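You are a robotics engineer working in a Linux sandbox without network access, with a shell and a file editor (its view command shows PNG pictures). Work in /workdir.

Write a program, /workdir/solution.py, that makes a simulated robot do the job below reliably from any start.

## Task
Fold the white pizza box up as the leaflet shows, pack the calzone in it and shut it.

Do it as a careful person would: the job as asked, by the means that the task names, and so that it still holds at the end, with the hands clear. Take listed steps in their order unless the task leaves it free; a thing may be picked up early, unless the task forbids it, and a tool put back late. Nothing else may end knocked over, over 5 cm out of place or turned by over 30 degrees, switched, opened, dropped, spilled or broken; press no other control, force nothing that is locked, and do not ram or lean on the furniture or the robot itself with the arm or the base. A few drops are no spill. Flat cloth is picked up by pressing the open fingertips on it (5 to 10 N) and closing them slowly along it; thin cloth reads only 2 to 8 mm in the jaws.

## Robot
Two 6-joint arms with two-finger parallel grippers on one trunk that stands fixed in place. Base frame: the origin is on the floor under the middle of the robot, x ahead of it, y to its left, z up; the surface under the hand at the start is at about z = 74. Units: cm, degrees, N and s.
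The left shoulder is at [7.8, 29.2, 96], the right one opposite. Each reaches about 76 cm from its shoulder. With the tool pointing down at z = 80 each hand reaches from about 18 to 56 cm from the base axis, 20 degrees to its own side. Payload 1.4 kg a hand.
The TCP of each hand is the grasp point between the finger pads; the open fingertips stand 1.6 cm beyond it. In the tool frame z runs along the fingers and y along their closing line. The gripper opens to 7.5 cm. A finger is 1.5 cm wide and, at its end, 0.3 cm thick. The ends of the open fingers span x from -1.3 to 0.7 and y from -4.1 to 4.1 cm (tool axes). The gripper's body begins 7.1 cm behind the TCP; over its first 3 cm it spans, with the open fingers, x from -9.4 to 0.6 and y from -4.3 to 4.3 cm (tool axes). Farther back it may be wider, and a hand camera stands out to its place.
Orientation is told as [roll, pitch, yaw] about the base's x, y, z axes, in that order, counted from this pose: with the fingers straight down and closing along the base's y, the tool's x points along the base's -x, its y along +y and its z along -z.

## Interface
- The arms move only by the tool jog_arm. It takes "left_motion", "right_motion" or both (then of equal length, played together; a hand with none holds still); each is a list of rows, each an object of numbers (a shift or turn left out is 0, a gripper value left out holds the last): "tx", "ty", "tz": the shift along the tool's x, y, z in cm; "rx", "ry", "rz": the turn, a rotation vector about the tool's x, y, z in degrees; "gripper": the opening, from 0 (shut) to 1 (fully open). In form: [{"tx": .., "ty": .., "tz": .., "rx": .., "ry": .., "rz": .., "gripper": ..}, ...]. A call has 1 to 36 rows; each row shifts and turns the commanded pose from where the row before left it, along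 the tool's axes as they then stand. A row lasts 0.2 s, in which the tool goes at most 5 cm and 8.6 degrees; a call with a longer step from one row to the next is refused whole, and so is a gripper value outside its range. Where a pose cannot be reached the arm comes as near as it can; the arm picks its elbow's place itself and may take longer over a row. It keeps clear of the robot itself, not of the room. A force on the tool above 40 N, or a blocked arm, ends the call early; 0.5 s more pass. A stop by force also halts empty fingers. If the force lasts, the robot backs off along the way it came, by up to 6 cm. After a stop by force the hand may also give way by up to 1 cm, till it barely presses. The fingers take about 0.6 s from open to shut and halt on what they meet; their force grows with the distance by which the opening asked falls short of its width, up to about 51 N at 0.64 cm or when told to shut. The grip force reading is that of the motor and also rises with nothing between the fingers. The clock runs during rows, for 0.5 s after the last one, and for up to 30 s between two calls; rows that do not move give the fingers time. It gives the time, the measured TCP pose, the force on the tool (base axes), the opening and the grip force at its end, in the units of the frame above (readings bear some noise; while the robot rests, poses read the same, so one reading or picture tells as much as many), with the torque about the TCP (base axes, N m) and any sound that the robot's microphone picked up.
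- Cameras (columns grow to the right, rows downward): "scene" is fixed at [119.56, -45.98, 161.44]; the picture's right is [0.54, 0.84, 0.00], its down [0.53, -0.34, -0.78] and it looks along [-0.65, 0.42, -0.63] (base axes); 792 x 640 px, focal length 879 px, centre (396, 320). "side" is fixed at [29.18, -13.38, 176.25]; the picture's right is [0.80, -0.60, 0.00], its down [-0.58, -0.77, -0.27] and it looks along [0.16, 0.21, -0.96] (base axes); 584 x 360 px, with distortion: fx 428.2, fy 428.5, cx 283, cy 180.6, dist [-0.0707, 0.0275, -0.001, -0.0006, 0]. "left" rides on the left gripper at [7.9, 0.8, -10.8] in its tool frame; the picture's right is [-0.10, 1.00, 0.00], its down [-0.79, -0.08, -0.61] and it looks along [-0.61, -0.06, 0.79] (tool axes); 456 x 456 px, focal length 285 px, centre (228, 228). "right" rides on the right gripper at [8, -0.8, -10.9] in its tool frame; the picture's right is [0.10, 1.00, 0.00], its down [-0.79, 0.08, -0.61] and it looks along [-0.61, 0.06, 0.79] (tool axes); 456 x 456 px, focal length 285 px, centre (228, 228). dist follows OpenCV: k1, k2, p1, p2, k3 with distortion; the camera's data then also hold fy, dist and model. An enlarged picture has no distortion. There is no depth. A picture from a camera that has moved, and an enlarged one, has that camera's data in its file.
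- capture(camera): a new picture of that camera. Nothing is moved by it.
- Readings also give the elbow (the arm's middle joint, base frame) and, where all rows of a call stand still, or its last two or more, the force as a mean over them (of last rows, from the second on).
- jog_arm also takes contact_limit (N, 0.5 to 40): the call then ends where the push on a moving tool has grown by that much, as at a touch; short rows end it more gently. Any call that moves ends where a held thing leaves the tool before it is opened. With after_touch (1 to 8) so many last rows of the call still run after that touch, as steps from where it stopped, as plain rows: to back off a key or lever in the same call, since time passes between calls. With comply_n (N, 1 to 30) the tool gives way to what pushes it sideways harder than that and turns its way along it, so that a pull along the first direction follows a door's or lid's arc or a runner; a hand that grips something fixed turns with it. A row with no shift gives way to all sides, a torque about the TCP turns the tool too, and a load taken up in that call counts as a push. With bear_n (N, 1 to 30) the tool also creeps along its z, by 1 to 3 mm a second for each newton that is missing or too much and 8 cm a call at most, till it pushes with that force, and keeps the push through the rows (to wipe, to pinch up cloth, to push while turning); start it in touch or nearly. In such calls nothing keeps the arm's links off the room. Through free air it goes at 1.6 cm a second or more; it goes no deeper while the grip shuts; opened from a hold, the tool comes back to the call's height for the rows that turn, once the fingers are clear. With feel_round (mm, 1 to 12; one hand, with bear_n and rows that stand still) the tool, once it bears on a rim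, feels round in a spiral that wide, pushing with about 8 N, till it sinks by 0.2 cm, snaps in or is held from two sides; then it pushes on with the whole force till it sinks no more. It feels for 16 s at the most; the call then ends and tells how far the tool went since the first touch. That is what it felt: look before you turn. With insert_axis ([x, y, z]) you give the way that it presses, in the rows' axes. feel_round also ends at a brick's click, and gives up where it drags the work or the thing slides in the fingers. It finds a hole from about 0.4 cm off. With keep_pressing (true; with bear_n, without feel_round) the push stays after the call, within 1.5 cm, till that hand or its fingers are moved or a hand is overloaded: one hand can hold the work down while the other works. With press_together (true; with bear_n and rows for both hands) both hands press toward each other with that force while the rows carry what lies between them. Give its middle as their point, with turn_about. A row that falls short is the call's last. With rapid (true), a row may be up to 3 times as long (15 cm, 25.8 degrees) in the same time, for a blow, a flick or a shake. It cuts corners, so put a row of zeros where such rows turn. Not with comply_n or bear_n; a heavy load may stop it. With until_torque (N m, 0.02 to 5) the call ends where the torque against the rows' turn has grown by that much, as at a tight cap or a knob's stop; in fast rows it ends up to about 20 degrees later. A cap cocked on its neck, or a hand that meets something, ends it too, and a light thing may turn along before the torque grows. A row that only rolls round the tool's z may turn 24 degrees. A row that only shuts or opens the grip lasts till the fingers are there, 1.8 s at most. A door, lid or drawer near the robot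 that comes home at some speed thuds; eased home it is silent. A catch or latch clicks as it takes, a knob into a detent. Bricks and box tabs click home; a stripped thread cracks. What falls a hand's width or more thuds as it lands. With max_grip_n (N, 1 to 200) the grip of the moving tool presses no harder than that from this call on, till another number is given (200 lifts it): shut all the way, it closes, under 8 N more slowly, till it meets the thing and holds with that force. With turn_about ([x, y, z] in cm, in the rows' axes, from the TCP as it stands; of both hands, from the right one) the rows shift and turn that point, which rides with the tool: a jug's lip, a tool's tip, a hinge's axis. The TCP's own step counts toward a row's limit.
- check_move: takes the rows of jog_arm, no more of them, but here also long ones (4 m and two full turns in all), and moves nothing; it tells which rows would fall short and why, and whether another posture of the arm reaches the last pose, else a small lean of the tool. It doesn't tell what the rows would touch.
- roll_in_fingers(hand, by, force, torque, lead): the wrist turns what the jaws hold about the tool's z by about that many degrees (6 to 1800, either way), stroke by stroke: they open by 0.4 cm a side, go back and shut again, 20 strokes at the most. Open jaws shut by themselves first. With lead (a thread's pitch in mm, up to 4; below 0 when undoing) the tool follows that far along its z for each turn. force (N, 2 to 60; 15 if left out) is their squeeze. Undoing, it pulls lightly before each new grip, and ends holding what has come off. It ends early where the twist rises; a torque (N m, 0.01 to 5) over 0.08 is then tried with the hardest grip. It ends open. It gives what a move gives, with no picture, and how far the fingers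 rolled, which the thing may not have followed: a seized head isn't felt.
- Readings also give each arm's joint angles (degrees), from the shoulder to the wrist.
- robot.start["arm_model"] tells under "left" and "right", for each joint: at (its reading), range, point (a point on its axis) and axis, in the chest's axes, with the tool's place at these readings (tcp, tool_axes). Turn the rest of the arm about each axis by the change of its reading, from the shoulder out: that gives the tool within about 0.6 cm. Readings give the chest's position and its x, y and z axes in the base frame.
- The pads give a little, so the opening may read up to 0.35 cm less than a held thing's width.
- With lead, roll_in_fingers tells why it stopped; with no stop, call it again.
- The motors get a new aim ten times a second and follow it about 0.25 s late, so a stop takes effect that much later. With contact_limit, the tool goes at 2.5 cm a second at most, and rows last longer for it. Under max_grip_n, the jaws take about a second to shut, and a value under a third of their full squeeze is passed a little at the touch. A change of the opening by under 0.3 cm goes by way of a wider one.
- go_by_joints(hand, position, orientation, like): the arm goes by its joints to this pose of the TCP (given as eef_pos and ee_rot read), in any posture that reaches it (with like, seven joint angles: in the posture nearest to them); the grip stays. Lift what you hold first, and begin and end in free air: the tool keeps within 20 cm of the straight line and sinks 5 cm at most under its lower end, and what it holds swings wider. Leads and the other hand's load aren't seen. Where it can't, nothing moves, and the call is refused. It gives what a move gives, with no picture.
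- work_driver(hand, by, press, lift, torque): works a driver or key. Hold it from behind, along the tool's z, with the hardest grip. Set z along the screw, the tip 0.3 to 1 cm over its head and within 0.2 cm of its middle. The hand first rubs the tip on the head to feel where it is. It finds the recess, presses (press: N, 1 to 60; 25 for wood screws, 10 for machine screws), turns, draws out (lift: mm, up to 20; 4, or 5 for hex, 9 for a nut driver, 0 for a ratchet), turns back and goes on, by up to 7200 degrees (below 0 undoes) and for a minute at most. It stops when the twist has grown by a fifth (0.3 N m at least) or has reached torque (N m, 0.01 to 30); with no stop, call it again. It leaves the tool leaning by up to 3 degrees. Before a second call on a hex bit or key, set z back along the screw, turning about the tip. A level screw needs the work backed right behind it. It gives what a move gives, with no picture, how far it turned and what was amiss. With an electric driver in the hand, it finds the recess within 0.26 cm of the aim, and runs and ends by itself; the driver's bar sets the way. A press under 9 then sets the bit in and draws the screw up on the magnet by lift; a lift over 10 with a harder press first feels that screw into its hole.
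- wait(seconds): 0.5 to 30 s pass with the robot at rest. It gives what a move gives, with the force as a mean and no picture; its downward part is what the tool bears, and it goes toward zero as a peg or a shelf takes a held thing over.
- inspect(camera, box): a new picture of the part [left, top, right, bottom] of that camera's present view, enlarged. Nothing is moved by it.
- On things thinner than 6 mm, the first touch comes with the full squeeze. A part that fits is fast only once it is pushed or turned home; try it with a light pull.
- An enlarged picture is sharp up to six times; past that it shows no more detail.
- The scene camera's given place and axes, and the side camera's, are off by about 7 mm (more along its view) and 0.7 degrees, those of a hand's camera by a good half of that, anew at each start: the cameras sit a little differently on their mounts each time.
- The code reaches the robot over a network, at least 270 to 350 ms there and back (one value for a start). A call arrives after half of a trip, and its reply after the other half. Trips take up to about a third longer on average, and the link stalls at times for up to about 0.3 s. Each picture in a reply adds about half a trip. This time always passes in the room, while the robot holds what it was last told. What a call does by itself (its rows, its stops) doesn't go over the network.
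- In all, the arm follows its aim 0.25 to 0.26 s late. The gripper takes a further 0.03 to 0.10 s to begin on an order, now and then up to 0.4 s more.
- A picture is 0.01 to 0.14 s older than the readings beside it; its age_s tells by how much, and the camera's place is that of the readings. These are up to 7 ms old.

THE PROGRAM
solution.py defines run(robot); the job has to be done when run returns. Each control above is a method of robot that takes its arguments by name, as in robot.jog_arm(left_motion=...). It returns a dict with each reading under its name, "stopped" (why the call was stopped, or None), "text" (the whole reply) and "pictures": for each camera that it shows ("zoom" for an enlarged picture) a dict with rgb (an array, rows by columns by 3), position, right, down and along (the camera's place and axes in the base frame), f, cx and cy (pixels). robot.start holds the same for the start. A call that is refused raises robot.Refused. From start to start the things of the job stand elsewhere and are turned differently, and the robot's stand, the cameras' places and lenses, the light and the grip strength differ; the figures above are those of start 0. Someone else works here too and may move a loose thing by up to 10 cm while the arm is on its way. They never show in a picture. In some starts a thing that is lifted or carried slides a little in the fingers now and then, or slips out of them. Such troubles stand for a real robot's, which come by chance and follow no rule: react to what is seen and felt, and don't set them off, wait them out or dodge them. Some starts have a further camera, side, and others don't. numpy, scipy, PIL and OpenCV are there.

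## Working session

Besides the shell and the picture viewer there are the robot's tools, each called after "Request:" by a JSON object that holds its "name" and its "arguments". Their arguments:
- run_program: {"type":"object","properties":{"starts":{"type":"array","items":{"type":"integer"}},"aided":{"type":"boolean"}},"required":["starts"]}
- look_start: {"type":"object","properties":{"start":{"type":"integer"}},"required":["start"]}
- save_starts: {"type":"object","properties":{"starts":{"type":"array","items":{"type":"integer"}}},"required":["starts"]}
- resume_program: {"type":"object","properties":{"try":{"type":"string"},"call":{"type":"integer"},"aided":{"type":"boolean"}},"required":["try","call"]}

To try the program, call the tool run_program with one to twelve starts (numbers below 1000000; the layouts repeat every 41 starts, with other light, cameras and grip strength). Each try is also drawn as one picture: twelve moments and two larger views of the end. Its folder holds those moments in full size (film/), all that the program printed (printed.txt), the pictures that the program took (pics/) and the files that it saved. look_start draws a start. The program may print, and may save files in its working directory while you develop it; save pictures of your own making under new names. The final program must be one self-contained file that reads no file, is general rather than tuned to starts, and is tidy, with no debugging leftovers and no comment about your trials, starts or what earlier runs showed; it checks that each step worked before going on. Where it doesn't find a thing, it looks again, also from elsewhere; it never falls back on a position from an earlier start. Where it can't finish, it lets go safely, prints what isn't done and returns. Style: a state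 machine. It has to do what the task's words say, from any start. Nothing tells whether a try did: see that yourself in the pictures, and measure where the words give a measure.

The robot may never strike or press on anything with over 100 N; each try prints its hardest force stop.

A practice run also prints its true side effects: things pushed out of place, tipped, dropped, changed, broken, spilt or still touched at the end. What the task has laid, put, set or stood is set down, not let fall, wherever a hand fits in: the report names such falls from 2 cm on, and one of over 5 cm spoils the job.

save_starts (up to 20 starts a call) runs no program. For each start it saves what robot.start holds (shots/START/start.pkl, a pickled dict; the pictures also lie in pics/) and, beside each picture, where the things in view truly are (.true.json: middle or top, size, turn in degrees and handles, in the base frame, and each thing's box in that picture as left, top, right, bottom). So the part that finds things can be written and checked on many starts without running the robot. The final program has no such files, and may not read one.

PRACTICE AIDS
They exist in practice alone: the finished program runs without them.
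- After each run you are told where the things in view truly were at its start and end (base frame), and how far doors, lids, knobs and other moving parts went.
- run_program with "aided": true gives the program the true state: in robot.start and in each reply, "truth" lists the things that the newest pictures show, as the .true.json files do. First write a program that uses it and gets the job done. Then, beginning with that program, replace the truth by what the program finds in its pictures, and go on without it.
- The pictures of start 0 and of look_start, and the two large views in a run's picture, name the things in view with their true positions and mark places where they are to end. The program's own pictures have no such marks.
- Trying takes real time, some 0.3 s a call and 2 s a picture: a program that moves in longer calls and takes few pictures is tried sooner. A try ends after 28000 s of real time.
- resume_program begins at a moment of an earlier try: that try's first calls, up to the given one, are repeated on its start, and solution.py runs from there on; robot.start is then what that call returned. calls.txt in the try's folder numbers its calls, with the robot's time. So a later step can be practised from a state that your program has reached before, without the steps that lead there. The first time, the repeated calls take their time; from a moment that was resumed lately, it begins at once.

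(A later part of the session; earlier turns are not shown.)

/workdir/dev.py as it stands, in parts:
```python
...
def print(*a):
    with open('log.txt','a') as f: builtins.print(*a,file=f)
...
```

Request:
{"name": "run_program", "arguments": {"starts": [440,443,448,446,410,414,418,420,427,434]}}

```text
start 440: the program ran to its end; ended at 1731 s after 848 calls; force stops 2, the hardest at 40 N; side effects: none; picture: runs/118_start440/film.png
truly, at the start (base frame, cm): white pizza box middle [40.9, 1.7, 74.1], turned 58.0 degrees; calzone middle [69.6, -12.2, 76.7], turned 53.0 degrees; white pizza box inside top [40.7, 1.7, 74.3], turned 58.0 degrees; white pizza box right back ear middle [36.9, 17.5, 74.1], turned to 0.0 degrees (shut 90.0, open 0.0); white pizza box left side middle [34.8, -7.9, 74.1], turned to 0.0 degrees (shut 90.0, open 0.0); white pizza box left front ear middle [44.8, -14.2, 74.1], turned to -0.0 degrees (shut 90.0, open 0.0); white pizza box back wall middle [30.8, 7.9, 74.1], turned to -0.0 degrees (shut 90.0, open 0.0); white pizza box right lid wing middle [26.4, 22.8, 74.1], turned to 0.0 degrees (shut 90.0, open 0.0); white pizza box right side middle [46.9, 11.2, 74.1], turned to 0.0 degrees (shut 90.0, open 0.0); white pizza box lid middle [21.3, 13.9, 74.1], turned to 0.0 degrees (shut 90.0, open 0.0); white pizza box left back ear middle [24.9, -1.7, 74.1], turned to 0.0 degrees (shut 90.0, open 0.0); white pizza box front wall middle [50.9, -4.6, 74.1], turned to -0.0 degrees (shut 90.0, open 0.0); white pizza box wall top middle [53.4, -6.2, 74.1], turned to -0.0 degrees (shut 90.0, open 0.0); white pizza box inner wall middle [55.9, -7.8, 74.1], turned to -0.0 degrees (shut 90.0, open 0.0); pizza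 box leaflet middle [57.9, 34.9, 87.3], turned -44.0 degrees; white pizza box left lid wing middle [15.5, 5.4, 74.1], turned to 0.0 degrees (shut 90.0, open 0.0)
truly, at the end (base frame, cm): white pizza box middle [42.1, -8.4, 74.1], turned 16.0 degrees; calzone middle [41.9, -8.1, 75.8], turned 118.0 degrees; white pizza box inside top [42.0, -8.2, 74.3], turned 16.0 degrees; white pizza box left front ear middle [39.1, -18.4, 76.8], turned to 89.6 degrees (shut 90.0, open 0.0); pizza box leaflet middle [57.9, 34.9, 87.3], turned -44.0 degrees; white pizza box wall top middle [44.5, -16.9, 79.5], turned to 84.3 degrees (shut 90.0, open 0.0); white pizza box front wall middle [44.6, -17.2, 76.8], turned to 89.5 degrees (shut 90.0, open 0.0); white pizza box inner wall middle [44.4, -16.5, 76.9], turned to 94.9 degrees (shut 90.0, open 0.0); white pizza box lid flap middle [44.3, -16.1, 76.6], turned to 85.4 degrees (shut 90.0, open 0.0); white pizza box left side middle [33.8, -10.7, 76.8], turned to 90.7 degrees (shut 90.0, open 0.0); white pizza box left lid wing middle [34.2, -10.2, 77.0], turned to 93.2 degrees (shut 90.0, open 0.0)
truly, parts that move: white pizza box right back ear turns from 90 (shut) to 0 (open) degrees: 0 at the start, -33.2 to 158.3 on the way, 89.9 at the end; white pizza box left side turns from 90 (shut) to 0 (open) degrees: 0 at the start, 0 to 159.7 on the way, 90.7 at the end; white pizza box left front ear turns from 90 (shut) to 0 (open) degrees: -0 at the start, -74.4 to 157.9 on the way, 89.6 at the end; white pizza box back wall turns from 90 (shut) to 0 (open) degrees: -0 at the start, -2.1 to 90.5 on the way, 87.8 at the end; white pizza box right lid wing turns from 90 (shut) to 0 (open) degrees: 0 at the start, 0 to 160.7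 on the way, 94.1 at the end; white pizza box right side turns from 90 (shut) to 0 (open) degrees: 0 at the start, 0 to 148 on the way, 89.7 at the end; white pizza box lid turns from 90 (shut) to 0 (open) degrees: 0 at the start, -25.3 to 94.4 on the way, 94.4 at the end; white pizza box left back ear turns from 90 (shut) to 0 (open) degrees: 0 at the start, -74.4 to 149 on the way, 89.5 at the end
Trouble while creasing the inner wall: a hand was stopped: stopped in row 2 (right hand): the force on the tool passed its limit at 40 N (the readings are from after the stop); the commanded pose is now the measured one
Trouble while folding the ears in: the left hand was stopped: out of reach
Trouble while folding the wings of the lid: the left hand was stopped: stopped in row 1 (left hand): the force on the tool passed its limit at 40 N (the readings are from after the stop); the commanded pose is now the measured one
The box is folded, the calzone is in it and the lid is shut.

start 443: the program ran to its end; ended at 1920 s after 943 calls; force stops 0; side effects: none; picture: runs/118_start443/film.png
truly, at the start (base frame, cm): white pizza box middle [48.8, 23.7, 74.1], turned -15.0 degrees; calzone middle [53.6, -18.9, 76.7], turned 63.0 degrees; white pizza box inside top [48.9, 23.9, 74.3], turned -15.0 degrees; white pizza box left side middle [37.9, 26.7, 74.1], turned to -0.0 degrees (shut 90.0, open 0.0); white pizza box left front ear middle [34.8, 15.4, 74.1], turned to -0.0 degrees (shut 90.0, open 0.0); white pizza box front wall middle [45.7, 12.3, 74.1], turned to -0.0 degrees (shut 90.0, open 0.0); white pizza box wall top middle [44.9, 9.4, 74.1], turned to -0.0 degrees (shut 90.0, open 0.0); white pizza box left back ear middle [41.0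, 38.0, 74.1], turned to 0.0 degrees (shut 90.0, open 0.0); white pizza box inner wall middle [44.1, 6.6, 74.1], turned to -0.0 degrees (shut 90.0, open 0.0); white pizza box back wall middle [52.0, 35.1, 74.1], turned to -0.0 degrees (shut 90.0, open 0.0); white pizza box right side middle [59.7, 20.7, 74.1], turned to 0.0 degrees (shut 90.0, open 0.0); white pizza box right front ear middle [56.6, 9.4, 74.1], turned to -0.0 degrees (shut 90.0, open 0.0); white pizza box left lid wing middle [45.1, 49.1, 74.1], turned to 0.0 degrees (shut 90.0, open 0.0); serving board middle [53.7, -18.9, 74.6], turned -27.0 degrees; white pizza box right back ear middle [62.8, 32.1, 74.1], turned to 0.0 degrees (shut 90.0, open 0.0); white pizza box lid middle [54.9, 46.0, 74.1], turned to 0.0 degrees (shut 90.0, open 0.0)
truly, at the end (base frame, cm): white pizza box middle [52.2, 4.9, 74.1], turned 21.0 degrees; calzone middle [52.4, 4.6, 75.8], turned 50.0 degrees; white pizza box inside top [52.1, 5.1, 74.3], turned 21.0 degrees; white pizza box left back ear middle [43.7, 11.2, 76.8], turned to 89.8 degrees (shut 90.0, open 0.0); white pizza box back wall middle [48.9, 13.6, 76.8], turned to 87.8 degrees (shut 90.0, open 0.0)
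truly, parts that move: white pizza box left side turns from 90 (shut) to 0 (open) degrees: -0 at the start, -0 to 146.8 on the way, 89.7 at the end; white pizza box left front ear turns from 90 (shut) to 0 (open) degrees: -0 at the start, -27.9 to 158 on the way, 89.6 at the end; white pizza box front wall turns from 90 (shut) to 0 (open) degrees: -0 at the start, -0.1 to 90.7 on the way, 89.5 at the end; white pizza box wall top turns from 90 (shut) to 0 (open) degrees: -0 at the start, -0 to 87.4 on the way, 85.6 at the end; white pizza box left back ear turns from 90 (shut) to 0 (open) degrees: 0 at the start, -27.9 to 156 on the way, 89.8 at the end; white pizza box inner wall turns from 90 (shut) to 0 (open) degrees: -0 at the start, -0 to 128.7 on the way, 93.6 at the end; white pizza box back wall turns from 90 (shut) to 0 (open) degrees: -0 at the start, -0.7 to 90.5 on the way, 87.8 at the end; white pizza box right side turns from 90 (shut) to 0 (open) degrees: 0 at the start, 0 to 156.7 on the way, 90.9 at the end
The box is folded, the calzone is in it and the lid is shut.

start 448: the program ran to its end; ended at 1763 s after 904 calls; force stops 0; side effects: none; picture: runs/118_start448/film.png
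truly, at the start (base frame, cm): white pizza box middle [31.8, 10.3, 74.1], turned 53.0 degrees; calzone middle [56.2, -11.6, 76.7], turned -68.0 degrees; white pizza box inside top [31.6, 10.4, 74.3], turned 53.0 degrees; white pizza box back wall middle [22.3, 17.4, 74.1], turned to -0.0 degrees (shut 90.0, open 0.0); white pizza box right side middle [38.6, 19.3, 74.1], turned to 0.0 degrees (shut 90.0, open 0.0); white pizza box right back ear middle [29.2, 26.4, 74.1], turned to 0.0 degrees (shut 90.0, open 0.0); white pizza box left side middle [24.9, 1.3, 74.1], turned to 0.0 degrees (shut 90.0, open 0.0); white pizza box left back ear middle [15.6, 8.4, 74.1], turned to 0.0 degrees (shut 90.0, open 0.0); white pizza box front wall middle [41.2, 3.1, 74.1], turned to -0.0 degrees (shut 90.0, open 0.0); white pizza box right front ear middle [47.9, 12.2, 74.1], turned to -0.0 degrees (shut 90.0, open 0.0); white pizza box wall top middle [43.6, 1.3, 74.1], turned to -0.0 degrees (shut 90.0, open 0.0); white pizza box lid middle [13.3, 24.3, 74.1], turned to 0.0 degrees (shut 90.0, open 0.0); white pizza box left front ear middle [34.3, -5.8, 74.1], turned to -0.0 degrees (shut 90.0, open 0.0); white pizza box right lid wing middle [19.3, 32.7, 74.1], turned to 0.0 degrees (shut 90.0, open 0.0); white pizza box inner wall middle [45.9, -0.4, 74.1], turned to -0.0 degrees (shut 90.0, open 0.0); white pizza box left lid wing middle [6.8, 16.3, 74.1], turned to 0.0 degrees (shut 90.0, open 0.0)
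truly, at the end (base frame, cm): white pizza box middle [31.0, 12.3, 74.1], turned -159.0 degrees; calzone middle [30.9, 12.9, 75.8], turned 23.0 degrees; white pizza box inside top [31.0, 12.1, 74.3], turned -159.0 degrees; white pizza box lid middle [31.2, 11.6, 79.1], turned to 94.3 degrees (shut 90.0, open 0.0); white pizza box wall top middle [27.7, 20.5, 79.5], turned to 86.0 degrees (shut 90.0, open 0.0); white pizza box right lid wing middle [23.7, 9.0, 77.0], turned to 95.4 degrees (shut 90.0, open 0.0); white pizza box right side middle [22.9, 9.1, 76.8], turned to 89.7 degrees (shut 90.0, open 0.0); white pizza box right front ear middle [22.4, 18.4, 76.8], turned to 89.6 degrees (shut 90.0, open 0.0); white pizza box inner wall middle [27.9, 20.2, 76.9], turned to 93.2 degrees (shut 90.0, open 0.0); white pizza box lid flap middle [28.0, 19.7, 76.6], turned to 85.5 degrees (shut 90.0, open 0.0); white pizza box front wall middle [27.6, 20.8, 76.8], turned to 89.5 degrees (shut 90.0, open 0.0); white pizza box right back ear middle [28.8, 2.0, 76.8], turned to 89.9 degrees (shut 90.0, open 0.0); white pizza box back wall middle [34.3, 3.6, 76.8], turned to 87.9 degrees (shut 90.0, open 0.0); white pizza box left lid wing middle [38.6, 14.8, 77.0], turned to 95.9 degrees (shut 90.0, open 0.0); white pizza box left front ear middle [33.1, 22.6, 76.8], turned to 89.6 degrees (shut 90.0, open 0.0); white pizza box left side middle [39.0, 15.4, 76.8], turned to 89.7 degrees (shut 90.0, open 0.0)
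truly, parts that move: white pizza box back wall turns from 90 (shut) to 0 (open) degrees: -0 at the start, -1.7 to 90.6 on the way, 87.9 at the end; white pizza box right side turns from 90 (shut) to 0 (open) degrees: 0 at the start, 0 to 147.4 on the way, 89.7 at the end; white pizza box right back ear turns from 90 (shut) to 0 (open) degrees: 0 at the start, -30.2 to 158.2 on the way, 89.9 at the end; white pizza box left side turns from 90 (shut) to 0 (open) degrees: 0 at the start, 0 to 152.7 on the way, 89.7 at the end; white pizza box left back ear turns from 90 (shut) to 0 (open) degrees: 0 at the start, -51.9 to 155.3 on the way, 89.9 at the end; white pizza box front wall turns from 90 (shut) to 0 (open) degrees: -0 at the start, -0.1 to 90.6 on the way, 89.5 at the end; white pizza box right front ear turns from 90 (shut) to 0 (open) degrees: -0 at the start, -30.2 to 156.2 on the way, 89.6 at the end; white pizza box wall top turns from 90 (shut) to 0 (open) degrees: -0 at the start, -0.4 to 89.8 on the way, 86 at the end
Trouble while raising the side walls: the serving board is in the way
The box is folded, the calzone is in it and the lid is shut.

start 446: the program ran to its end; ended at 1748 s after 967 calls; force stops 0; side effects: none; picture: runs/118_start446/film.png
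truly, at the start (base frame, cm): white pizza box middle [27.5, 7.1, 74.1], turned 34.0 degrees; calzone middle [56.6, -9.5, 76.7], turned -150.0 degrees; white pizza box inside top [27.4, 7.2, 74.3], turned 34.0 degrees; white pizza box left front ear middle [24.8, -9.0, 74.1], turned to -0.0 degrees (shut 90.0, open 0.0); white pizza box inner wall middle [37.5, -7.6, 74.1], turned to -0.0 degrees (shut 90.0, open 0.0); white pizza box wall top middle [35.8, -5.2, 74.1], turned to -0.0 degrees (shut 90.0, open 0.0); white pizza box front wall middle [34.2, -2.7, 74.1], turned to -0.0 degrees (shut 90.0, open 0.0); white pizza box right side middle [36.9, 13.4, 74.1], turned to 0.0 degrees (shut 90.0, open 0.0); white pizza box right back ear middle [30.3, 23.2, 74.1], turned to 0.0 degrees (shut 90.0, open 0.0); white pizza box back wall middle [20.9, 16.9, 74.1], turned to -0.0 degrees (shut 90.0, open 0.0); white pizza box left side middle [18.2, 0.8, 74.1], turned to -0.0 degrees (shut 90.0, open 0.0); white pizza box right front ear middle [43.5, 3.7, 74.1], turned to -0.0 degrees (shut 90.0, open 0.0); white pizza box left back ear middle [11.6, 10.5, 74.1], turned to 0.0 degrees (shut 90.0, open 0.0); white pizza box right lid wing middle [22.9, 32.3, 74.1], turned to 0.0 degrees (shut 90.0, open 0.0); white pizza box lid middle [14.6, 26.3, 74.1], turned to 0.0 degrees (shut 90.0, open 0.0); serving board middle [56.6, -9.5, 74.6], turned 120.0 degrees
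truly, at the end (base frame, cm): white pizza box middle [39.3, -12.8, 74.1], turned 11.0 degrees; calzone middle [70.4, -28.1, 75.9], turned -127.0 degrees; white pizza box inside top [39.3, -12.7, 74.3], turned 11.0 degrees; serving board middle [63.2, -24.0, 74.6], turned 136.0 degrees; white pizza box right front ear middle [46.6, -20.4, 76.7], turned to 89.6 degrees (shut 90.0, open 0.0); white pizza box lid flap middle [33.3, 17.5, 83.4], turned to 63.4 degrees (shut 90.0, open 0.0); white pizza box wall top middle [41.0, -21.5, 79.5], turned to 86.9 degrees (shut 90.0, open 0.0); white pizza box right side middle [47.7, -11.2, 76.8], turned to 91.3 degrees (shut 90.0, open 0.0); white pizza box front wall middle [41.1, -21.8, 76.8], turned to 89.5 degrees (shut 90.0, open 0.0); white pizza box inner wall middle [41.0, -21.1, 76.9], turned to 92.3 degrees (shut 90.0, open 0.0); white pizza box left lid wing middle [27.4, 7.4, 80.6], turned to 103.1 degrees (shut 90.0, open 0.0); white pizza box left front ear middle [35.4, -22.6, 76.8], turned to 89.6 degrees (shut 90.0, open 0.0); white pizza box lid middle [35.0, 9.1, 78.6], turned to -1.6 degrees (shut 90.0, open 0.0); white pizza box right lid wing middle [43.0, 10.4, 80.7], turned to 93.0 degrees (shut 90.0, open 0.0); white pizza box right back ear middle [43.2, -3.3, 76.7], turned to 93.8 degrees (shut 90.0, open 0.0); white pizza box left side middle [30.8, -14.5, 76.8], turned to 89.8 degrees (shut 90.0, open 0.0)
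truly, parts that move: white pizza box left front ear turns from 90 (shut) to 0 (open) degrees: -0 at the start, -40.2 to 152.4 on the way, 89.6 at the end; white pizza box inner wall turns from 90 (shut) to 0 (open) degrees: -0 at the start, -0 to 133.4 on the way, 92.3 at the end; white pizza box wall top turns from 90 (shut) to 0 (open) degrees: -0 at the start, -0.6 to 90.2 on the way, 86.9 at the end; white pizza box front wall turns from 90 (shut) to 0 (open) degrees: -0 at the start, -0.2 to 90.7 on the way, 89.5 at the end; white pizza box right side turns from 90 (shut) to 0 (open) degrees: 0 at the start, 0 to 159.6 on the way, 91.3 at the end; white pizza box right back ear turns from 90 (shut) to 0 (open) degrees: 0 at the start, -74.2 to 158.3 on the way, 93.8 at the end; white pizza box back wall turns from 90 (shut) to 0 (open) degrees: -0 at the start, -0.4 to 58.4 on the way, 19.6 at the end; white pizza box left side turns from 90 (shut) to 0 (open) degrees: -0 at the start, -0 to 150.5 on the way, 89.8 at the end
Trouble while creasing the inner wall: the right hand was stopped: out of reach
Trouble while folding the ears in: the serving board is in the way
Not done: packing the calzone; shutting the lid; pressing the lid home; putting the serving board back.

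start 410: the program ran to its end; ended at 1692 s after 868 calls; force stops 1, the hardest at 40 N; side effects: none; picture: runs/118_start410/film.png
truly, at the start (base frame, cm): white pizza box middle [35.4, 15.1, 74.1], turned 70.0 degrees; calzone middle [58.7, -9.1, 76.7], turned -80.0 degrees; white pizza box inside top [35.2, 15.1, 74.3], turned 70.0 degrees; white pizza box right side middle [39.3, 25.7, 74.1], turned to 0.0 degrees (shut 90.0, open 0.0); white pizza box back wall middle [24.3, 19.1, 74.1], turned to -0.0 degrees (shut 90.0, open 0.0); white pizza box right back ear middle [28.2, 29.7, 74.1], turned to 0.0 degrees (shut 90.0, open 0.0); white pizza box front wall middle [46.5, 11.0, 74.1], turned to -0.0 degrees (shut 90.0, open 0.0); white pizza box right front ear middle [50.3, 21.6, 74.1], turned to -0.0 degrees (shut 90.0, open 0.0); white pizza box left side middle [31.5, 4.5, 74.1], turned to 0.0 degrees (shut 90.0, open 0.0); white pizza box left back ear middle [20.5, 8.5, 74.1], turned to 0.0 degrees (shut 90.0, open 0.0); white pizza box wall top middle [49.3, 10.0, 74.1], turned to -0.0 degrees (shut 90.0, open 0.0); white pizza box lid middle [13.7, 23.0, 74.1], turned to 0.0 degrees (shut 90.0, open 0.0); white pizza box right lid wing middle [16.9, 32.8, 74.1], turned to 0.0 degrees (shut 90.0, open 0.0); pizza box leaflet middle [56.5, 37.6, 87.3], turned -55.0 degrees; white pizza box inner wall middle [52.1, 9.0, 74.1], turned to -0.0 degrees (shut 90.0, open 0.0); white pizza box left front ear middle [42.5, 0.4, 74.1], turned to -0.0 degrees (shut 90.0, open 0.0)
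truly, at the end (base frame, cm): white pizza box middle [36.6, -3.7, 74.1], turned 20.0 degrees; calzone middle [36.7, -3.5, 75.8], turned 8.0 degrees; white pizza box inside top [36.6, -3.6, 74.3], turned 20.0 degrees; pizza box leaflet middle [56.5, 37.6, 87.3], turned -55.0 degrees; white pizza box left front ear middle [34.2, -14.0, 76.8], turned to 89.6 degrees (shut 90.0, open 0.0); white pizza box wall top middle [39.6, -12.0, 79.5], turned to 87.1 degrees (shut 90.0, open 0.0); white pizza box front wall middle [39.7, -12.4, 76.8], turned to 89.5 degrees (shut 90.0, open 0.0); white pizza box inner wall middle [39.5, -11.7, 76.9], turned to 92.1 degrees (shut 90.0, open 0.0); white pizza box lid flap middle [39.3, -11.3, 76.6], turned to 85.4 degrees (shut 90.0, open 0.0)
truly, parts that move: white pizza box right side turns from 90 (shut) to 0 (open) degrees: 0 at the start, 0 to 158.1 on the way, 91.2 at the end; white pizza box back wall turns from 90 (shut) to 0 (open) degrees: -0 at the start, -0.6 to 90.5 on the way, 87.8 at the end; white pizza box right back ear turns from 90 (shut) to 0 (open) degrees: 0 at the start, -69.3 to 148.2 on the way, 89.6 at the end; white pizza box front wall turns from 90 (shut) to 0 (open) degrees: -0 at the start, -0.2 to 90.7 on the way, 89.5 at the end; white pizza box right front ear turns from 90 (shut) to 0 (open) degrees: -0 at the start, -69.3 to 161.3 on the way, 89.6 at the end; white pizza box left side turns from 90 (shut) to 0 (open) degrees: 0 at the start, 0 to 158.7 on the way, 89.9 at the end; white pizza box left back ear turns from 90 (shut) to 0 (open) degrees: 0 at the start, -71.5 to 160.3 on the way, 89.5 at the end; white pizza box wall top turns from 90 (shut) to 0 (open) degrees: -0 at the start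, -0.4 to 89.8 on the way, 87.1 at the end
Trouble while creasing the inner wall: a hand was stopped: stopped in row 2 (left hand): the force on the tool passed its limit at 40 N (the readings are from after the stop); the commanded pose is now the measured one
The box is folded, the calzone is in it and the lid is shut.

start 414: the program ran to its end; ended at 1725 s after 845 calls; force stops 0; side effects: none; picture: runs/118_start414/film.png
truly, at the start (base frame, cm): white pizza box middle [49.2, 16.6, 74.1], turned -13.0 degrees; calzone middle [53.8, -17.3, 76.7], turned -132.0 degrees; white pizza box inside top [49.3, 16.8, 74.3], turned -13.0 degrees; white pizza box left side middle [38.2, 19.2, 74.1], turned to -0.0 degrees (shut 90.0, open 0.0); white pizza box left front ear middle [35.5, 7.7, 74.1], turned to -0.0 degrees (shut 90.0, open 0.0); white pizza box left back ear middle [40.9, 30.6, 74.1], turned to 0.0 degrees (shut 90.0, open 0.0); white pizza box front wall middle [46.5, 5.1, 74.1], turned to -0.0 degrees (shut 90.0, open 0.0); white pizza box wall top middle [45.9, 2.2, 74.1], turned to -0.0 degrees (shut 90.0, open 0.0); white pizza box back wall middle [51.9, 28.1, 74.1], turned to -0.0 degrees (shut 90.0, open 0.0); white pizza box inner wall middle [45.2, -0.7, 74.1], turned to -0.0 degrees (shut 90.0, open 0.0); white pizza box right side middle [60.2, 14.0, 74.1], turned to 0.0 degrees (shut 90.0, open 0.0); white pizza box left lid wing middle [44.5, 41.8, 74.1], turned to 0.0 degrees (shut 90.0, open 0.0); white pizza box right front ear middle [57.6, 2.6, 74.1], turned to -0.0 degrees (shut 90.0, open 0.0); white pizza box lid middle [54.5, 39.1, 74.1], turned to 0.0 degrees (shut 90.0, open 0.0); white pizza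 box right back ear middle [62.9, 25.5, 74.1], turned to 0.0 degrees (shut 90.0, open 0.0); serving board middle [53.7, -17.3, 74.6], turned 138.0 degrees
truly, at the end (base frame, cm): white pizza box middle [45.7, 10.3, 74.1], turned 165.0 degrees; calzone middle [45.4, 10.7, 75.8], turned -47.0 degrees; white pizza box right lid wing middle [37.9, 11.9, 77.0], turned to 95.4 degrees (shut 90.0, open 0.0); white pizza box right side middle [37.3, 12.5, 76.8], turned to 89.6 degrees (shut 90.0, open 0.0); white pizza box lid middle [45.5, 9.6, 79.1], turned to 94.4 degrees (shut 90.0, open 0.0); white pizza box right back ear middle [37.9, 3.2, 76.8], turned to 89.7 degrees (shut 90.0, open 0.0); white pizza box back wall middle [43.3, 1.3, 76.8], turned to 87.8 degrees (shut 90.0, open 0.0); white pizza box right front ear middle [42.5, 20.3, 76.8], turned to 89.6 degrees (shut 90.0, open 0.0); white pizza box wall top middle [48.0, 18.8, 79.5], turned to 90.1 degrees (shut 90.0, open 0.0); white pizza box lid flap middle [47.8, 18.0, 76.6], turned to 85.4 degrees (shut 90.0, open 0.0); white pizza box inner wall middle [47.9, 18.5, 76.8], turned to 89.2 degrees (shut 90.0, open 0.0); white pizza box front wall middle [48.1, 19.1, 76.8], turned to 89.5 degrees (shut 90.0, open 0.0); white pizza box left back ear middle [48.9, 0.2, 76.8], turned to 89.6 degrees (shut 90.0, open 0.0); white pizza box left lid wing middle [53.4, 7.7, 77.0], turned to 92.7 degrees (shut 90.0, open 0.0); white pizza box left side middle [54.1, 8.0, 76.8], turned to 89.6 degrees (shut 90.0, open 0.0); white pizza box left front ear middle [53.5, 17.3, 76.8], turned to 89.6 degrees (shut 90.0, open 0.0)
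truly, parts that move: white pizza box left side turns from 90 (shut) to 0 (open) degrees: -0 at the start, -0 to 157.2 on the way, 89.6 at the end; white pizza box left front ear turns from 90 (shut) to 0 (open) degrees: -0 at the start, -66.6 to 144.9 on the way, 89.6 at the end; white pizza box left back ear turns from 90 (shut) to 0 (open) degrees: 0 at the start, -66.5 to 151.5 on the way, 89.6 at the end; white pizza box front wall turns from 90 (shut) to 0 (open) degrees: -0 at the start, -0.1 to 90.6 on the way, 89.5 at the end; white pizza box wall top turns from 90 (shut) to 0 (open) degrees: -0 at the start, -0.1 to 96.5 on the way, 90.1 at the end; white pizza box back wall turns from 90 (shut) to 0 (open) degrees: -0 at the start, -1.2 to 90.6 on the way, 87.8 at the end; white pizza box inner wall turns from 90 (shut) to 0 (open) degrees: -0 at the start, -0 to 114.1 on the way, 89.2 at the end; white pizza box right side turns from 90 (shut) to 0 (open) degrees: 0 at the start, 0 to 146.1 on the way, 89.6 at the end
The box is folded, the calzone is in it and the lid is shut.

start 418: the program ran to its end; ended at 1452 s after 711 calls; force stops 0; side effects: none; picture: runs/118_start418/film.png
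truly, at the start (base frame, cm): white pizza box middle [32.0, 7.9, 74.1], turned 24.0 degrees; calzone middle [60.7, -10.1, 76.7], turned -115.0 degrees; white pizza box inside top [31.9, 8.0, 74.3], turned 24.0 degrees; white pizza box left front ear middle [26.4, -7.5, 74.1], turned to 0.0 degrees (shut 90.0, open 0.0); white pizza box right back ear middle [37.6, 23.2, 74.2], turned to 0.0 degrees (shut 90.0, open 0.0); white pizza box back wall middle [27.2, 18.7, 74.1], turned to -0.0 degrees (shut 90.0, open 0.0); white pizza box inner wall middle [39.2, -8.4, 74.1], turned to 0.0 degrees (shut 90.0, open 0.0); white pizza box right side middle [42.4, 12.4, 74.1], turned to -0.0 degrees (shut 90.0, open 0.0); white pizza box wall top middle [38.0, -5.7, 74.1], turned to 0.0 degrees (shut 90.0, open 0.0); white pizza box front wall middle [36.8, -3.0, 74.1], turned to 0.0 degrees (shut 90.0, open 0.0); white pizza box right lid wing middle [31.9, 33.5, 74.1], turned to -0.0 degrees (shut 90.0, open 0.0); white pizza box lid middle [22.7, 29.0, 74.1], turned to 0.0 degrees (shut 90.0, open 0.0); white pizza box left side middle [21.7, 3.3, 74.1], turned to -0.0 degrees (shut 90.0, open 0.0); white pizza box left back ear middle [16.9, 14.1, 74.2], turned to 0.0 degrees (shut 90.0, open 0.0); white pizza box right front ear middle [47.1, 1.7, 74.1], turned to 0.0 degrees (shut 90.0, open 0.0); pizza box leaflet middle [39.9, 46.2, 87.3], turned -27.0 degrees
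truly, at the end (base frame, cm): white pizza box middle [32.5, -5.3, 74.1], turned 3.0 degrees; calzone middle [32.8, -4.8, 75.8], turned -105.0 degrees; white pizza box inside top [32.5, -5.1, 74.3], turned 3.0 degrees; pizza box leaflet middle [39.9, 46.2, 87.3], turned -27.0 degrees; white pizza box wall top middle [33.0, -14.1, 79.5], turned to 86.9 degrees (shut 90.0, open 0.0); white pizza box left front ear middle [27.3, -14.4, 76.8], turned to 89.6 degrees (shut 90.0, open 0.0); white pizza box front wall middle [33.1, -14.4, 76.8], turned to 89.5 degrees (shut 90.0, open 0.0); white pizza box inner wall middle [33.0, -13.7, 76.9], turned to 92.3 degrees (shut 90.0, open 0.0); white pizza box lid flap middle [33.0, -13.3, 76.6], turned to 85.4 degrees (shut 90.0, open 0.0); white pizza box right front ear middle [38.7, -13.8, 76.8], turned to 89.6 degrees (shut 90.0, open 0.0)
truly, parts that move: white pizza box left front ear turns from 90 (shut) to 0 (open) degrees: 0 at the start, -12.3 to 154.9 on the way, 89.6 at the end; white pizza box right back ear turns from 90 (shut) to 0 (open) degrees: 0 at the start, -70.7 to 161.6 on the way, 93.6 at the end; white pizza box back wall turns from 90 (shut) to 0 (open) degrees: -0 at the start, -0.5 to 90.6 on the way, 87.8 at the end; white pizza box inner wall turns from 90 (shut) to 0 (open) degrees: 0 at the start, 0 to 124 on the way, 92.3 at the end; white pizza box right side turns from 90 (shut) to 0 (open) degrees: -0 at the start, -0 to 158.5 on the way, 90.7 at the end; white pizza box wall top turns from 90 (shut) to 0 (open) degrees: 0 at the start, -0.1 to 90.1 on the way, 86.9 at the end; white pizza box front wall turns from 90 (shut) to 0 (open) degrees: 0 at the start, -0.1 to 91.2 on the way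, 89.5 at the end; white pizza box right lid wing turns from 90 (shut) to 0 (open) degrees: -0 at the start, -0.7 to 160.2 on the way, 92.4 at the end
The box is folded, the calzone is in it and the lid is shut.

start 420: the program ran to its end; ended at 2011 s after 1066 calls; force stops 1, the hardest at 46 N; side effects: none; picture: runs/118_start420/film.png
truly, at the start (base frame, cm): white pizza box middle [26.8, 20.2, 74.1], turned 74.0 degrees; calzone middle [47.1, -1.3, 76.7], turned -128.0 degrees; white pizza box inside top [26.6, 20.2, 74.3], turned 74.0 degrees; white pizza box right side middle [29.9, 31.0, 74.1], turned to -0.0 degrees (shut 90.0, open 0.0); white pizza box right back ear middle [18.7, 34.3, 74.1], turned to 0.0 degrees (shut 90.0, open 0.0); white pizza box back wall middle [15.4, 23.5, 74.1], turned to -0.0 degrees (shut 90.0, open 0.0); white pizza box right front ear middle [41.2, 27.7, 74.1], turned to -0.0 degrees (shut 90.0, open 0.0); white pizza box front wall middle [38.1, 16.9, 74.1], turned to -0.0 degrees (shut 90.0, open 0.0); pizza box leaflet middle [48.2, 41.5, 87.3], turned -45.0 degrees; white pizza box wall top middle [41.0, 16.0, 74.1], turned to -0.0 degrees (shut 90.0, open 0.0); white pizza box left side middle [23.6, 9.3, 74.1], turned to 0.0 degrees (shut 90.0, open 0.0); white pizza box inner wall middle [43.8, 15.2, 74.1], turned to -0.0 degrees (shut 90.0, open 0.0); white pizza box left back ear middle [12.3, 12.6, 74.1], turned to 0.0 degrees (shut 90.0, open 0.0); white pizza box right lid wing middle [7.1, 36.6, 74.1], turned to 0.0 degrees (shut 90.0, open 0.0); white pizza box lid middle [4.6, 26.6, 74.1], turned to -0.0 degrees (shut 90.0, open 0.0); white pizza box left front ear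 middle [34.9, 6.0, 74.1], turned to -0.0 degrees (shut 90.0, open 0.0)
truly, at the end (base frame, cm): white pizza box middle [31.4, 16.4, 74.1], turned -152.0 degrees; calzone middle [31.1, 14.9, 75.8], turned 102.0 degrees; white pizza box inside top [31.5, 16.3, 74.3], turned -152.0 degrees; white pizza box lid middle [31.7, 15.8, 79.2], turned to 93.6 degrees (shut 90.0, open 0.0); white pizza box right lid wing middle [24.4, 12.2, 77.1], turned to 92.5 degrees (shut 90.0, open 0.0); white pizza box right side middle [23.8, 12.3, 76.8], turned to 89.6 degrees (shut 90.0, open 0.0); white pizza box wall top middle [27.2, 24.2, 79.5], turned to 84.9 degrees (shut 90.0, open 0.0); white pizza box back wall middle [35.8, 8.3, 76.8], turned to 87.8 degrees (shut 90.0, open 0.0); white pizza box right back ear middle [30.5, 6.0, 76.8], turned to 90.7 degrees (shut 90.0, open 0.0); white pizza box left lid wing middle [38.5, 19.8, 77.2], turned to 98.5 degrees (shut 90.0, open 0.0); white pizza box lid flap middle [27.6, 23.5, 76.8], turned to 86.2 degrees (shut 90.0, open 0.0); white pizza box inner wall middle [27.4, 23.9, 76.9], turned to 94.3 degrees (shut 90.0, open 0.0); white pizza box left back ear middle [40.6, 11.4, 76.8], turned to 90.4 degrees (shut 90.0, open 0.0); white pizza box left side middle [39.0, 20.5, 76.8], turned to 89.6 degrees (shut 90.0, open 0.0); white pizza box front wall middle [27.1, 24.5, 76.8], turned to 89.5 degrees (shut 90.0, open 0.0); white pizza box right front ear middle [22.2, 21.5, 76.8], turned to 89.6 degrees (shut 90.0, open 0.0)
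truly, parts that move: white pizza box right side turns from 90 (shut) to 0 (open) degrees: -0 at the start, -0 to 159.5 on the way, 89.6 at the end; white pizza box right back ear turns from 90 (shut) to 0 (open) degrees: 0 at the start, -74 to 151.9 on the way, 90.7 at the end; white pizza box back wall turns from 90 (shut) to 0 (open) degrees: -0 at the start, -4.9 to 90.5 on the way, 87.8 at the end; white pizza box right front ear turns from 90 (shut) to 0 (open) degrees: -0 at the start, -74 to 160.2 on the way, 89.6 at the end; white pizza box front wall turns from 90 (shut) to 0 (open) degrees: -0 at the start, -4.1 to 90.7 on the way, 89.5 at the end; white pizza box wall top turns from 90 (shut) to 0 (open) degrees: -0 at the start, -0.5 to 90.1 on the way, 84.9 at the end; white pizza box left side turns from 90 (shut) to 0 (open) degrees: 0 at the start, 0 to 158.7 on the way, 89.6 at the end; white pizza box inner wall turns from 90 (shut) to 0 (open) degrees: -0 at the start, -0 to 137 on the way, 94.3 at the end
Trouble while raising the side walls: the serving board is in the way
Trouble while folding the ears in: an ear has jammed
Trouble while folding the ears in: an ear has jammed
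Trouble while folding the ears in: a hand was stopped: stopped in row 2 (left hand): the force on the tool passed its limit at 46 N (the readings are from after the stop); the commanded pose is now the measured one
The box is folded, the calzone is in it and the lid is shut.

start 427: the program ran to its end; ended at 1689 s after 876 calls; force stops 0; side effects: none; picture: runs/118_start427/film.png
truly, at the start (base frame, cm): white pizza box middle [26.8, 15.2, 74.1], turned 61.0 degrees; calzone middle [53.9, -8.3, 76.7], turned -40.0 degrees; white pizza box inside top [26.6, 15.3, 74.3], turned 61.0 degrees; pizza box leaflet middle [48.2, 40.4, 87.3], turned -38.0 degrees; white pizza box right side middle [32.3, 25.1, 74.1], turned to 0.0 degrees (shut 90.0, open 0.0); white pizza box right front ear middle [42.5, 19.4, 74.1], turned to -0.0 degrees (shut 90.0, open 0.0); white pizza box right back ear middle [22.0, 30.8, 74.1], turned to 0.0 degrees (shut 90.0, open 0.0); white pizza box front wall middle [37.1, 9.4, 74.1], turned to -0.0 degrees (shut 90.0, open 0.0); white pizza box back wall middle [16.4, 20.9, 74.1], turned to -0.0 degrees (shut 90.0, open 0.0); white pizza box wall top middle [39.7, 8.0, 74.1], turned to -0.0 degrees (shut 90.0, open 0.0); white pizza box inner wall middle [42.3, 6.6, 74.1], turned to -0.0 degrees (shut 90.0, open 0.0); white pizza box right lid wing middle [11.2, 35.6, 74.1], turned to 0.0 degrees (shut 90.0, open 0.0); white pizza box left side middle [21.3, 5.3, 74.1], turned to 0.0 degrees (shut 90.0, open 0.0); white pizza box left front ear middle [31.5, -0.4, 74.1], turned to -0.0 degrees (shut 90.0, open 0.0); white pizza box lid middle [6.5, 26.4, 74.1], turned to 0.0 degrees (shut 90.0, open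 0.0); white pizza box left back ear middle [11.0, 11.0, 74.1], turned to 0.0 degrees (shut 90.0, open 0.0)
truly, at the end (base frame, cm): white pizza box middle [33.4, 0.0, 74.1], turned 168.0 degrees; calzone middle [32.6, 0.3, 75.8], turned 143.0 degrees; white pizza box inside top [33.4, -0.2, 74.3], turned 168.0 degrees; pizza box leaflet middle [48.2, 40.4, 87.3], turned -38.0 degrees; white pizza box wall top middle [35.2, 8.7, 79.5], turned to 86.7 degrees (shut 90.0, open 0.0); white pizza box right front ear middle [29.7, 9.8, 76.7], turned to 89.6 degrees (shut 90.0, open 0.0); white pizza box back wall middle [31.5, -9.1, 76.8], turned to 88.0 degrees (shut 90.0, open 0.0); white pizza box left back ear middle [37.2, -9.8, 76.8], turned to 90.1 degrees (shut 90.0, open 0.0); white pizza box front wall middle [35.3, 9.0, 76.8], turned to 89.5 degrees (shut 90.0, open 0.0); white pizza box right back ear middle [26.1, -7.5, 76.7], turned to 89.6 degrees (shut 90.0, open 0.0); white pizza box inner wall middle [35.1, 8.3, 76.9], turned to 92.5 degrees (shut 90.0, open 0.0)
truly, parts that move: white pizza box right side turns from 90 (shut) to 0 (open) degrees: 0 at the start, 0 to 159.8 on the way, 91.1 at the end; white pizza box right front ear turns from 90 (shut) to 0 (open) degrees: -0 at the start, -74.7 to 156 on the way, 89.6 at the end; white pizza box right back ear turns from 90 (shut) to 0 (open) degrees: 0 at the start, -74.7 to 156.5 on the way, 89.6 at the end; white pizza box front wall turns from 90 (shut) to 0 (open) degrees: -0 at the start, -0.2 to 90.6 on the way, 89.5 at the end; white pizza box back wall turns from 90 (shut) to 0 (open) degrees: -0 at the start, -8.5 to 90.5 on the way, 88 at the end; white pizza box wall top turns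 from 90 (shut) to 0 (open) degrees: -0 at the start, -0.1 to 90.3 on the way, 86.7 at the end; white pizza box inner wall turns from 90 (shut) to 0 (open) degrees: -0 at the start, -0 to 126.2 on the way, 92.5 at the end; white pizza box right lid wing turns from 90 (shut) to 0 (open) degrees: 0 at the start, 0 to 164 on the way, 97.9 at the end
Trouble while folding the ears in: an ear has jammed
Trouble while folding the ears in: the serving board is in the way
The box is folded, the calzone is in it and the lid is shut.

start 434: the program ran to its end; ended at 1569 s after 753 calls; force stops 0; side effects: none; picture: runs/118_start434/film.png
truly, at the start (base frame, cm): white pizza box middle [38.6, 12.9, 74.1], turned 17.0 degrees; calzone middle [67.9, -21.3, 76.7], turned 134.0 degrees; white pizza box inside top [38.6, 13.1, 74.3], turned 17.0 degrees; white pizza box back wall middle [35.2, 24.2, 74.1], turned to -0.0 degrees (shut 90.0, open 0.0); white pizza box left back ear middle [24.4, 20.8, 74.1], turned to 0.0 degrees (shut 90.0, open 0.0); white pizza box left side middle [27.8, 9.6, 74.1], turned to 0.0 degrees (shut 90.0, open 0.0); white pizza box right back ear middle [46.0, 27.4, 74.1], turned to 0.0 degrees (shut 90.0, open 0.0); white pizza box lid middle [31.9, 35.0, 74.1], turned to 0.0 degrees (shut 90.0, open 0.0); white pizza box right side middle [49.5, 16.2, 74.1], turned to 0.0 degrees (shut 90.0, open 0.0); white pizza box left lid wing middle [21.9, 32.3, 74.1], turned to 0.0 degrees (shut 90.0, open 0.0); white pizza box right lid wing middle [41.6, 38.3, 74.1], turned to 0.0 degrees (shut 90.0, open 0.0); white pizza box front wall middle [42.1, 1.6, 74.1], turned to -0.0 degrees (shut 90.0, open 0.0); white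 pizza box left front ear middle [31.3, -1.7, 74.1], turned to -0.0 degrees (shut 90.0, open 0.0); white pizza box wall top middle [43.0, -1.3, 74.1], turned to -0.0 degrees (shut 90.0, open 0.0); white pizza box right front ear middle [52.9, 5.0, 74.1], turned to -0.0 degrees (shut 90.0, open 0.0); white pizza box inner wall middle [43.8, -4.1, 74.1], turned to -0.0 degrees (shut 90.0, open 0.0)
truly, at the end (base frame, cm): white pizza box middle [40.3, -1.0, 74.1], turned 19.0 degrees; calzone middle [40.1, -0.7, 75.8], turned -97.0 degrees; white pizza box inside top [40.2, -0.8, 74.3], turned 19.0 degrees; white pizza box right back ear middle [42.8, 9.3, 76.8], turned to 89.6 degrees (shut 90.0, open 0.0); white pizza box back wall middle [37.2, 7.8, 76.8], turned to 87.8 degrees (shut 90.0, open 0.0); white pizza box lid middle [40.0, -0.3, 79.1], turned to 94.4 degrees (shut 90.0, open 0.0); white pizza box right lid wing middle [47.7, 2.1, 77.0], turned to 93.3 degrees (shut 90.0, open 0.0); white pizza box left back ear middle [31.9, 5.5, 76.8], turned to 89.6 degrees (shut 90.0, open 0.0); white pizza box right side middle [48.4, 1.9, 76.8], turned to 89.6 degrees (shut 90.0, open 0.0); white pizza box left lid wing middle [32.6, -3.2, 77.0], turned to 97.8 degrees (shut 90.0, open 0.0); white pizza box left side middle [32.1, -3.8, 76.8], turned to 89.6 degrees (shut 90.0, open 0.0); white pizza box wall top middle [43.2, -9.3, 79.5], turned to 87.7 degrees (shut 90.0, open 0.0); white pizza box right front ear middle [48.6, -7.4, 76.8], turned to 89.6 degrees (shut 90.0, open 0.0); white pizza box lid flap middle [42.9, -8.5, 76.6], turned to 85.3 degrees (shut 90.0, open 0.0); white pizza box inner wall middle [43.1, -9.0, 76.9], turned to 91.6 degrees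 (shut 90.0, open 0.0); white pizza box front wall middle [43.3, -9.6, 76.8], turned to 89.5 degrees (shut 90.0, open 0.0)
truly, parts that move: white pizza box back wall turns from 90 (shut) to 0 (open) degrees: -0 at the start, -1.5 to 90.5 on the way, 87.8 at the end; white pizza box left back ear turns from 90 (shut) to 0 (open) degrees: 0 at the start, -54.7 to 150.5 on the way, 89.6 at the end; white pizza box left side turns from 90 (shut) to 0 (open) degrees: 0 at the start, 0 to 153.5 on the way, 89.6 at the end; white pizza box right back ear turns from 90 (shut) to 0 (open) degrees: 0 at the start, -34.3 to 154.1 on the way, 89.6 at the end; white pizza box lid turns from 90 (shut) to 0 (open) degrees: 0 at the start, -2.4 to 94.4 on the way, 94.4 at the end; white pizza box right side turns from 90 (shut) to 0 (open) degrees: 0 at the start, 0 to 148.3 on the way, 89.6 at the end; white pizza box left lid wing turns from 90 (shut) to 0 (open) degrees: 0 at the start, 0 to 163.9 on the way, 97.8 at the end; white pizza box right lid wing turns from 90 (shut) to 0 (open) degrees: 0 at the start, 0 to 160.2 on the way, 93.3 at the end
Trouble while setting the side walls upright: the left hand was stopped: out of reach
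The box is folded, the calzone is in it and the lid is shut.
```

```bash
cd /workdir; cmp solution.py runs/118_start440/solution.py && echo same; python3 - <<'E'
from PIL import Image, ImageDraw
import glob
im=Image.new('RGB',(1260,1020))
for k,n in enumerate((440,443,448,410,414,418,420,427,434)):
    i=Image.open(sorted(glob.glob(f'runs/118_start{n}/film/*.png'))[-1]).convert('RGB'); i.thumbnail((420,340)); ImageDraw.Draw(i).text((4,4),str(n)); im.paste(i,(420*(k%3),340*(k//3)))
im.save('v/ends.png')
z=sorted(glob.glob('runs/118_start446/pics/*_right.png'),key=lambda f:int(f.split('/')[-1].split('_')[0]))[-36:]
im=Image.new('RGB',(1260,840))
for k,f in enumerate(z[::2][:18]):
    i=Image.open(f).convert('RGB'); i.thumbnail((210,280)); ImageDraw.Draw(i).text((2,2),f.split('/')[-1]); im.paste(i,(210*(k%6),215*(k//6)))
im.crop((0,0,1260,645)).save('v/a446.png')
E
grep -n -i "start [0-9]\|trial\|debug\|pickle\|open(" solution.py | head; grep -c "print(" solution.py
```

```text
same
1835:            trials = [front_folded(box, wall, slope - wall) for wall in range(0, 75, 6) for slope in range(0, 230, 7)
1838:            trials = [box.folded({name: wall, 'lid': slope - wall}) for wall in range(0, 95, 11)
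1841:            trials = [box.folded({name: angle}) for angle in np.arange(-49, 137, 3.5)]
1845:        def merit(trial):
1846:            score = -2 * np.log1p((numbers_of(trial) - numbers_of(expected))[3:] ** 2 / 20 ** 2).sum()
1848:                edges = edges_of(trial, view.position, names)
1850:            return score + 12 * (trial is box)
1852:        return max(trials + [box] * (name in TOGETHER), key=merit)
1879:                    trial = self.scan(views, box, name, expected)
1880:                    if self.borne_out(views, trial, name):
3
```

View /workdir/v/ends.png

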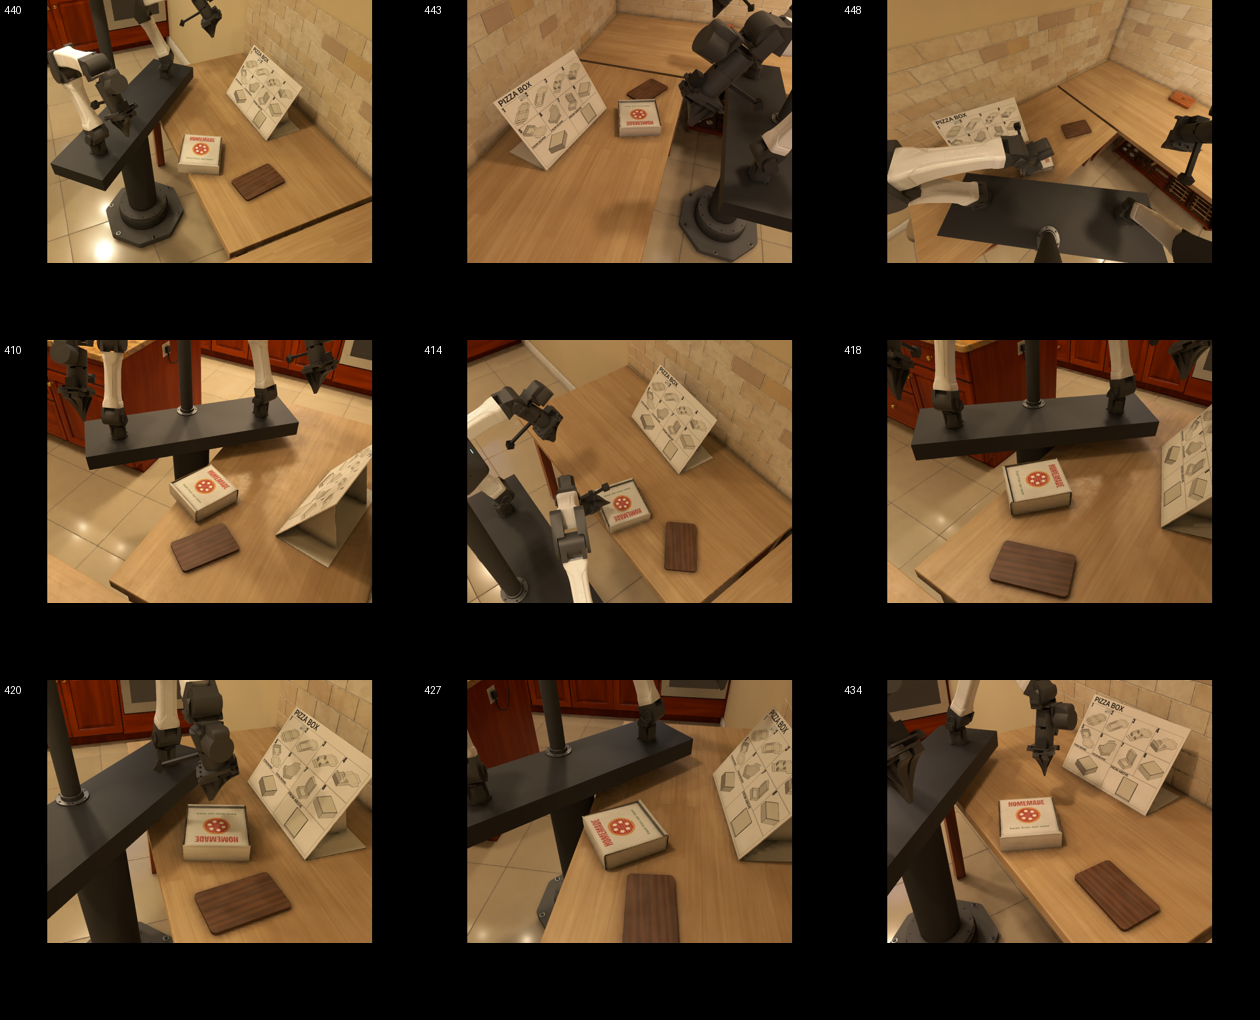

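View /workdir/v/a446.png

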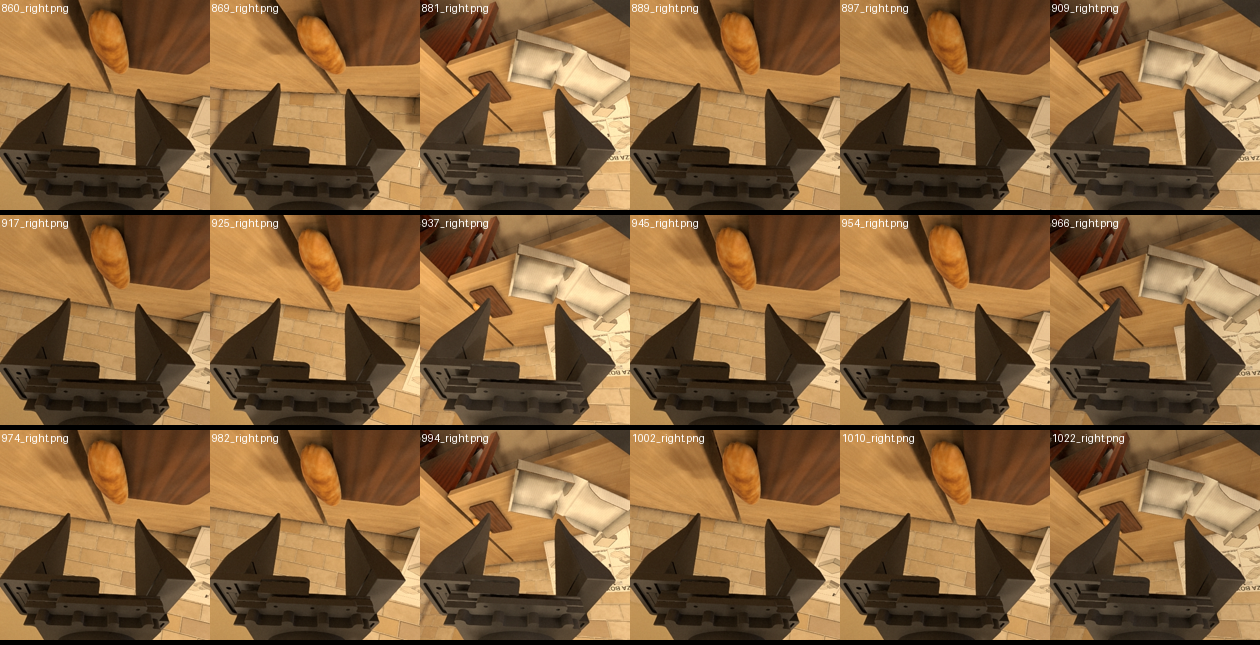

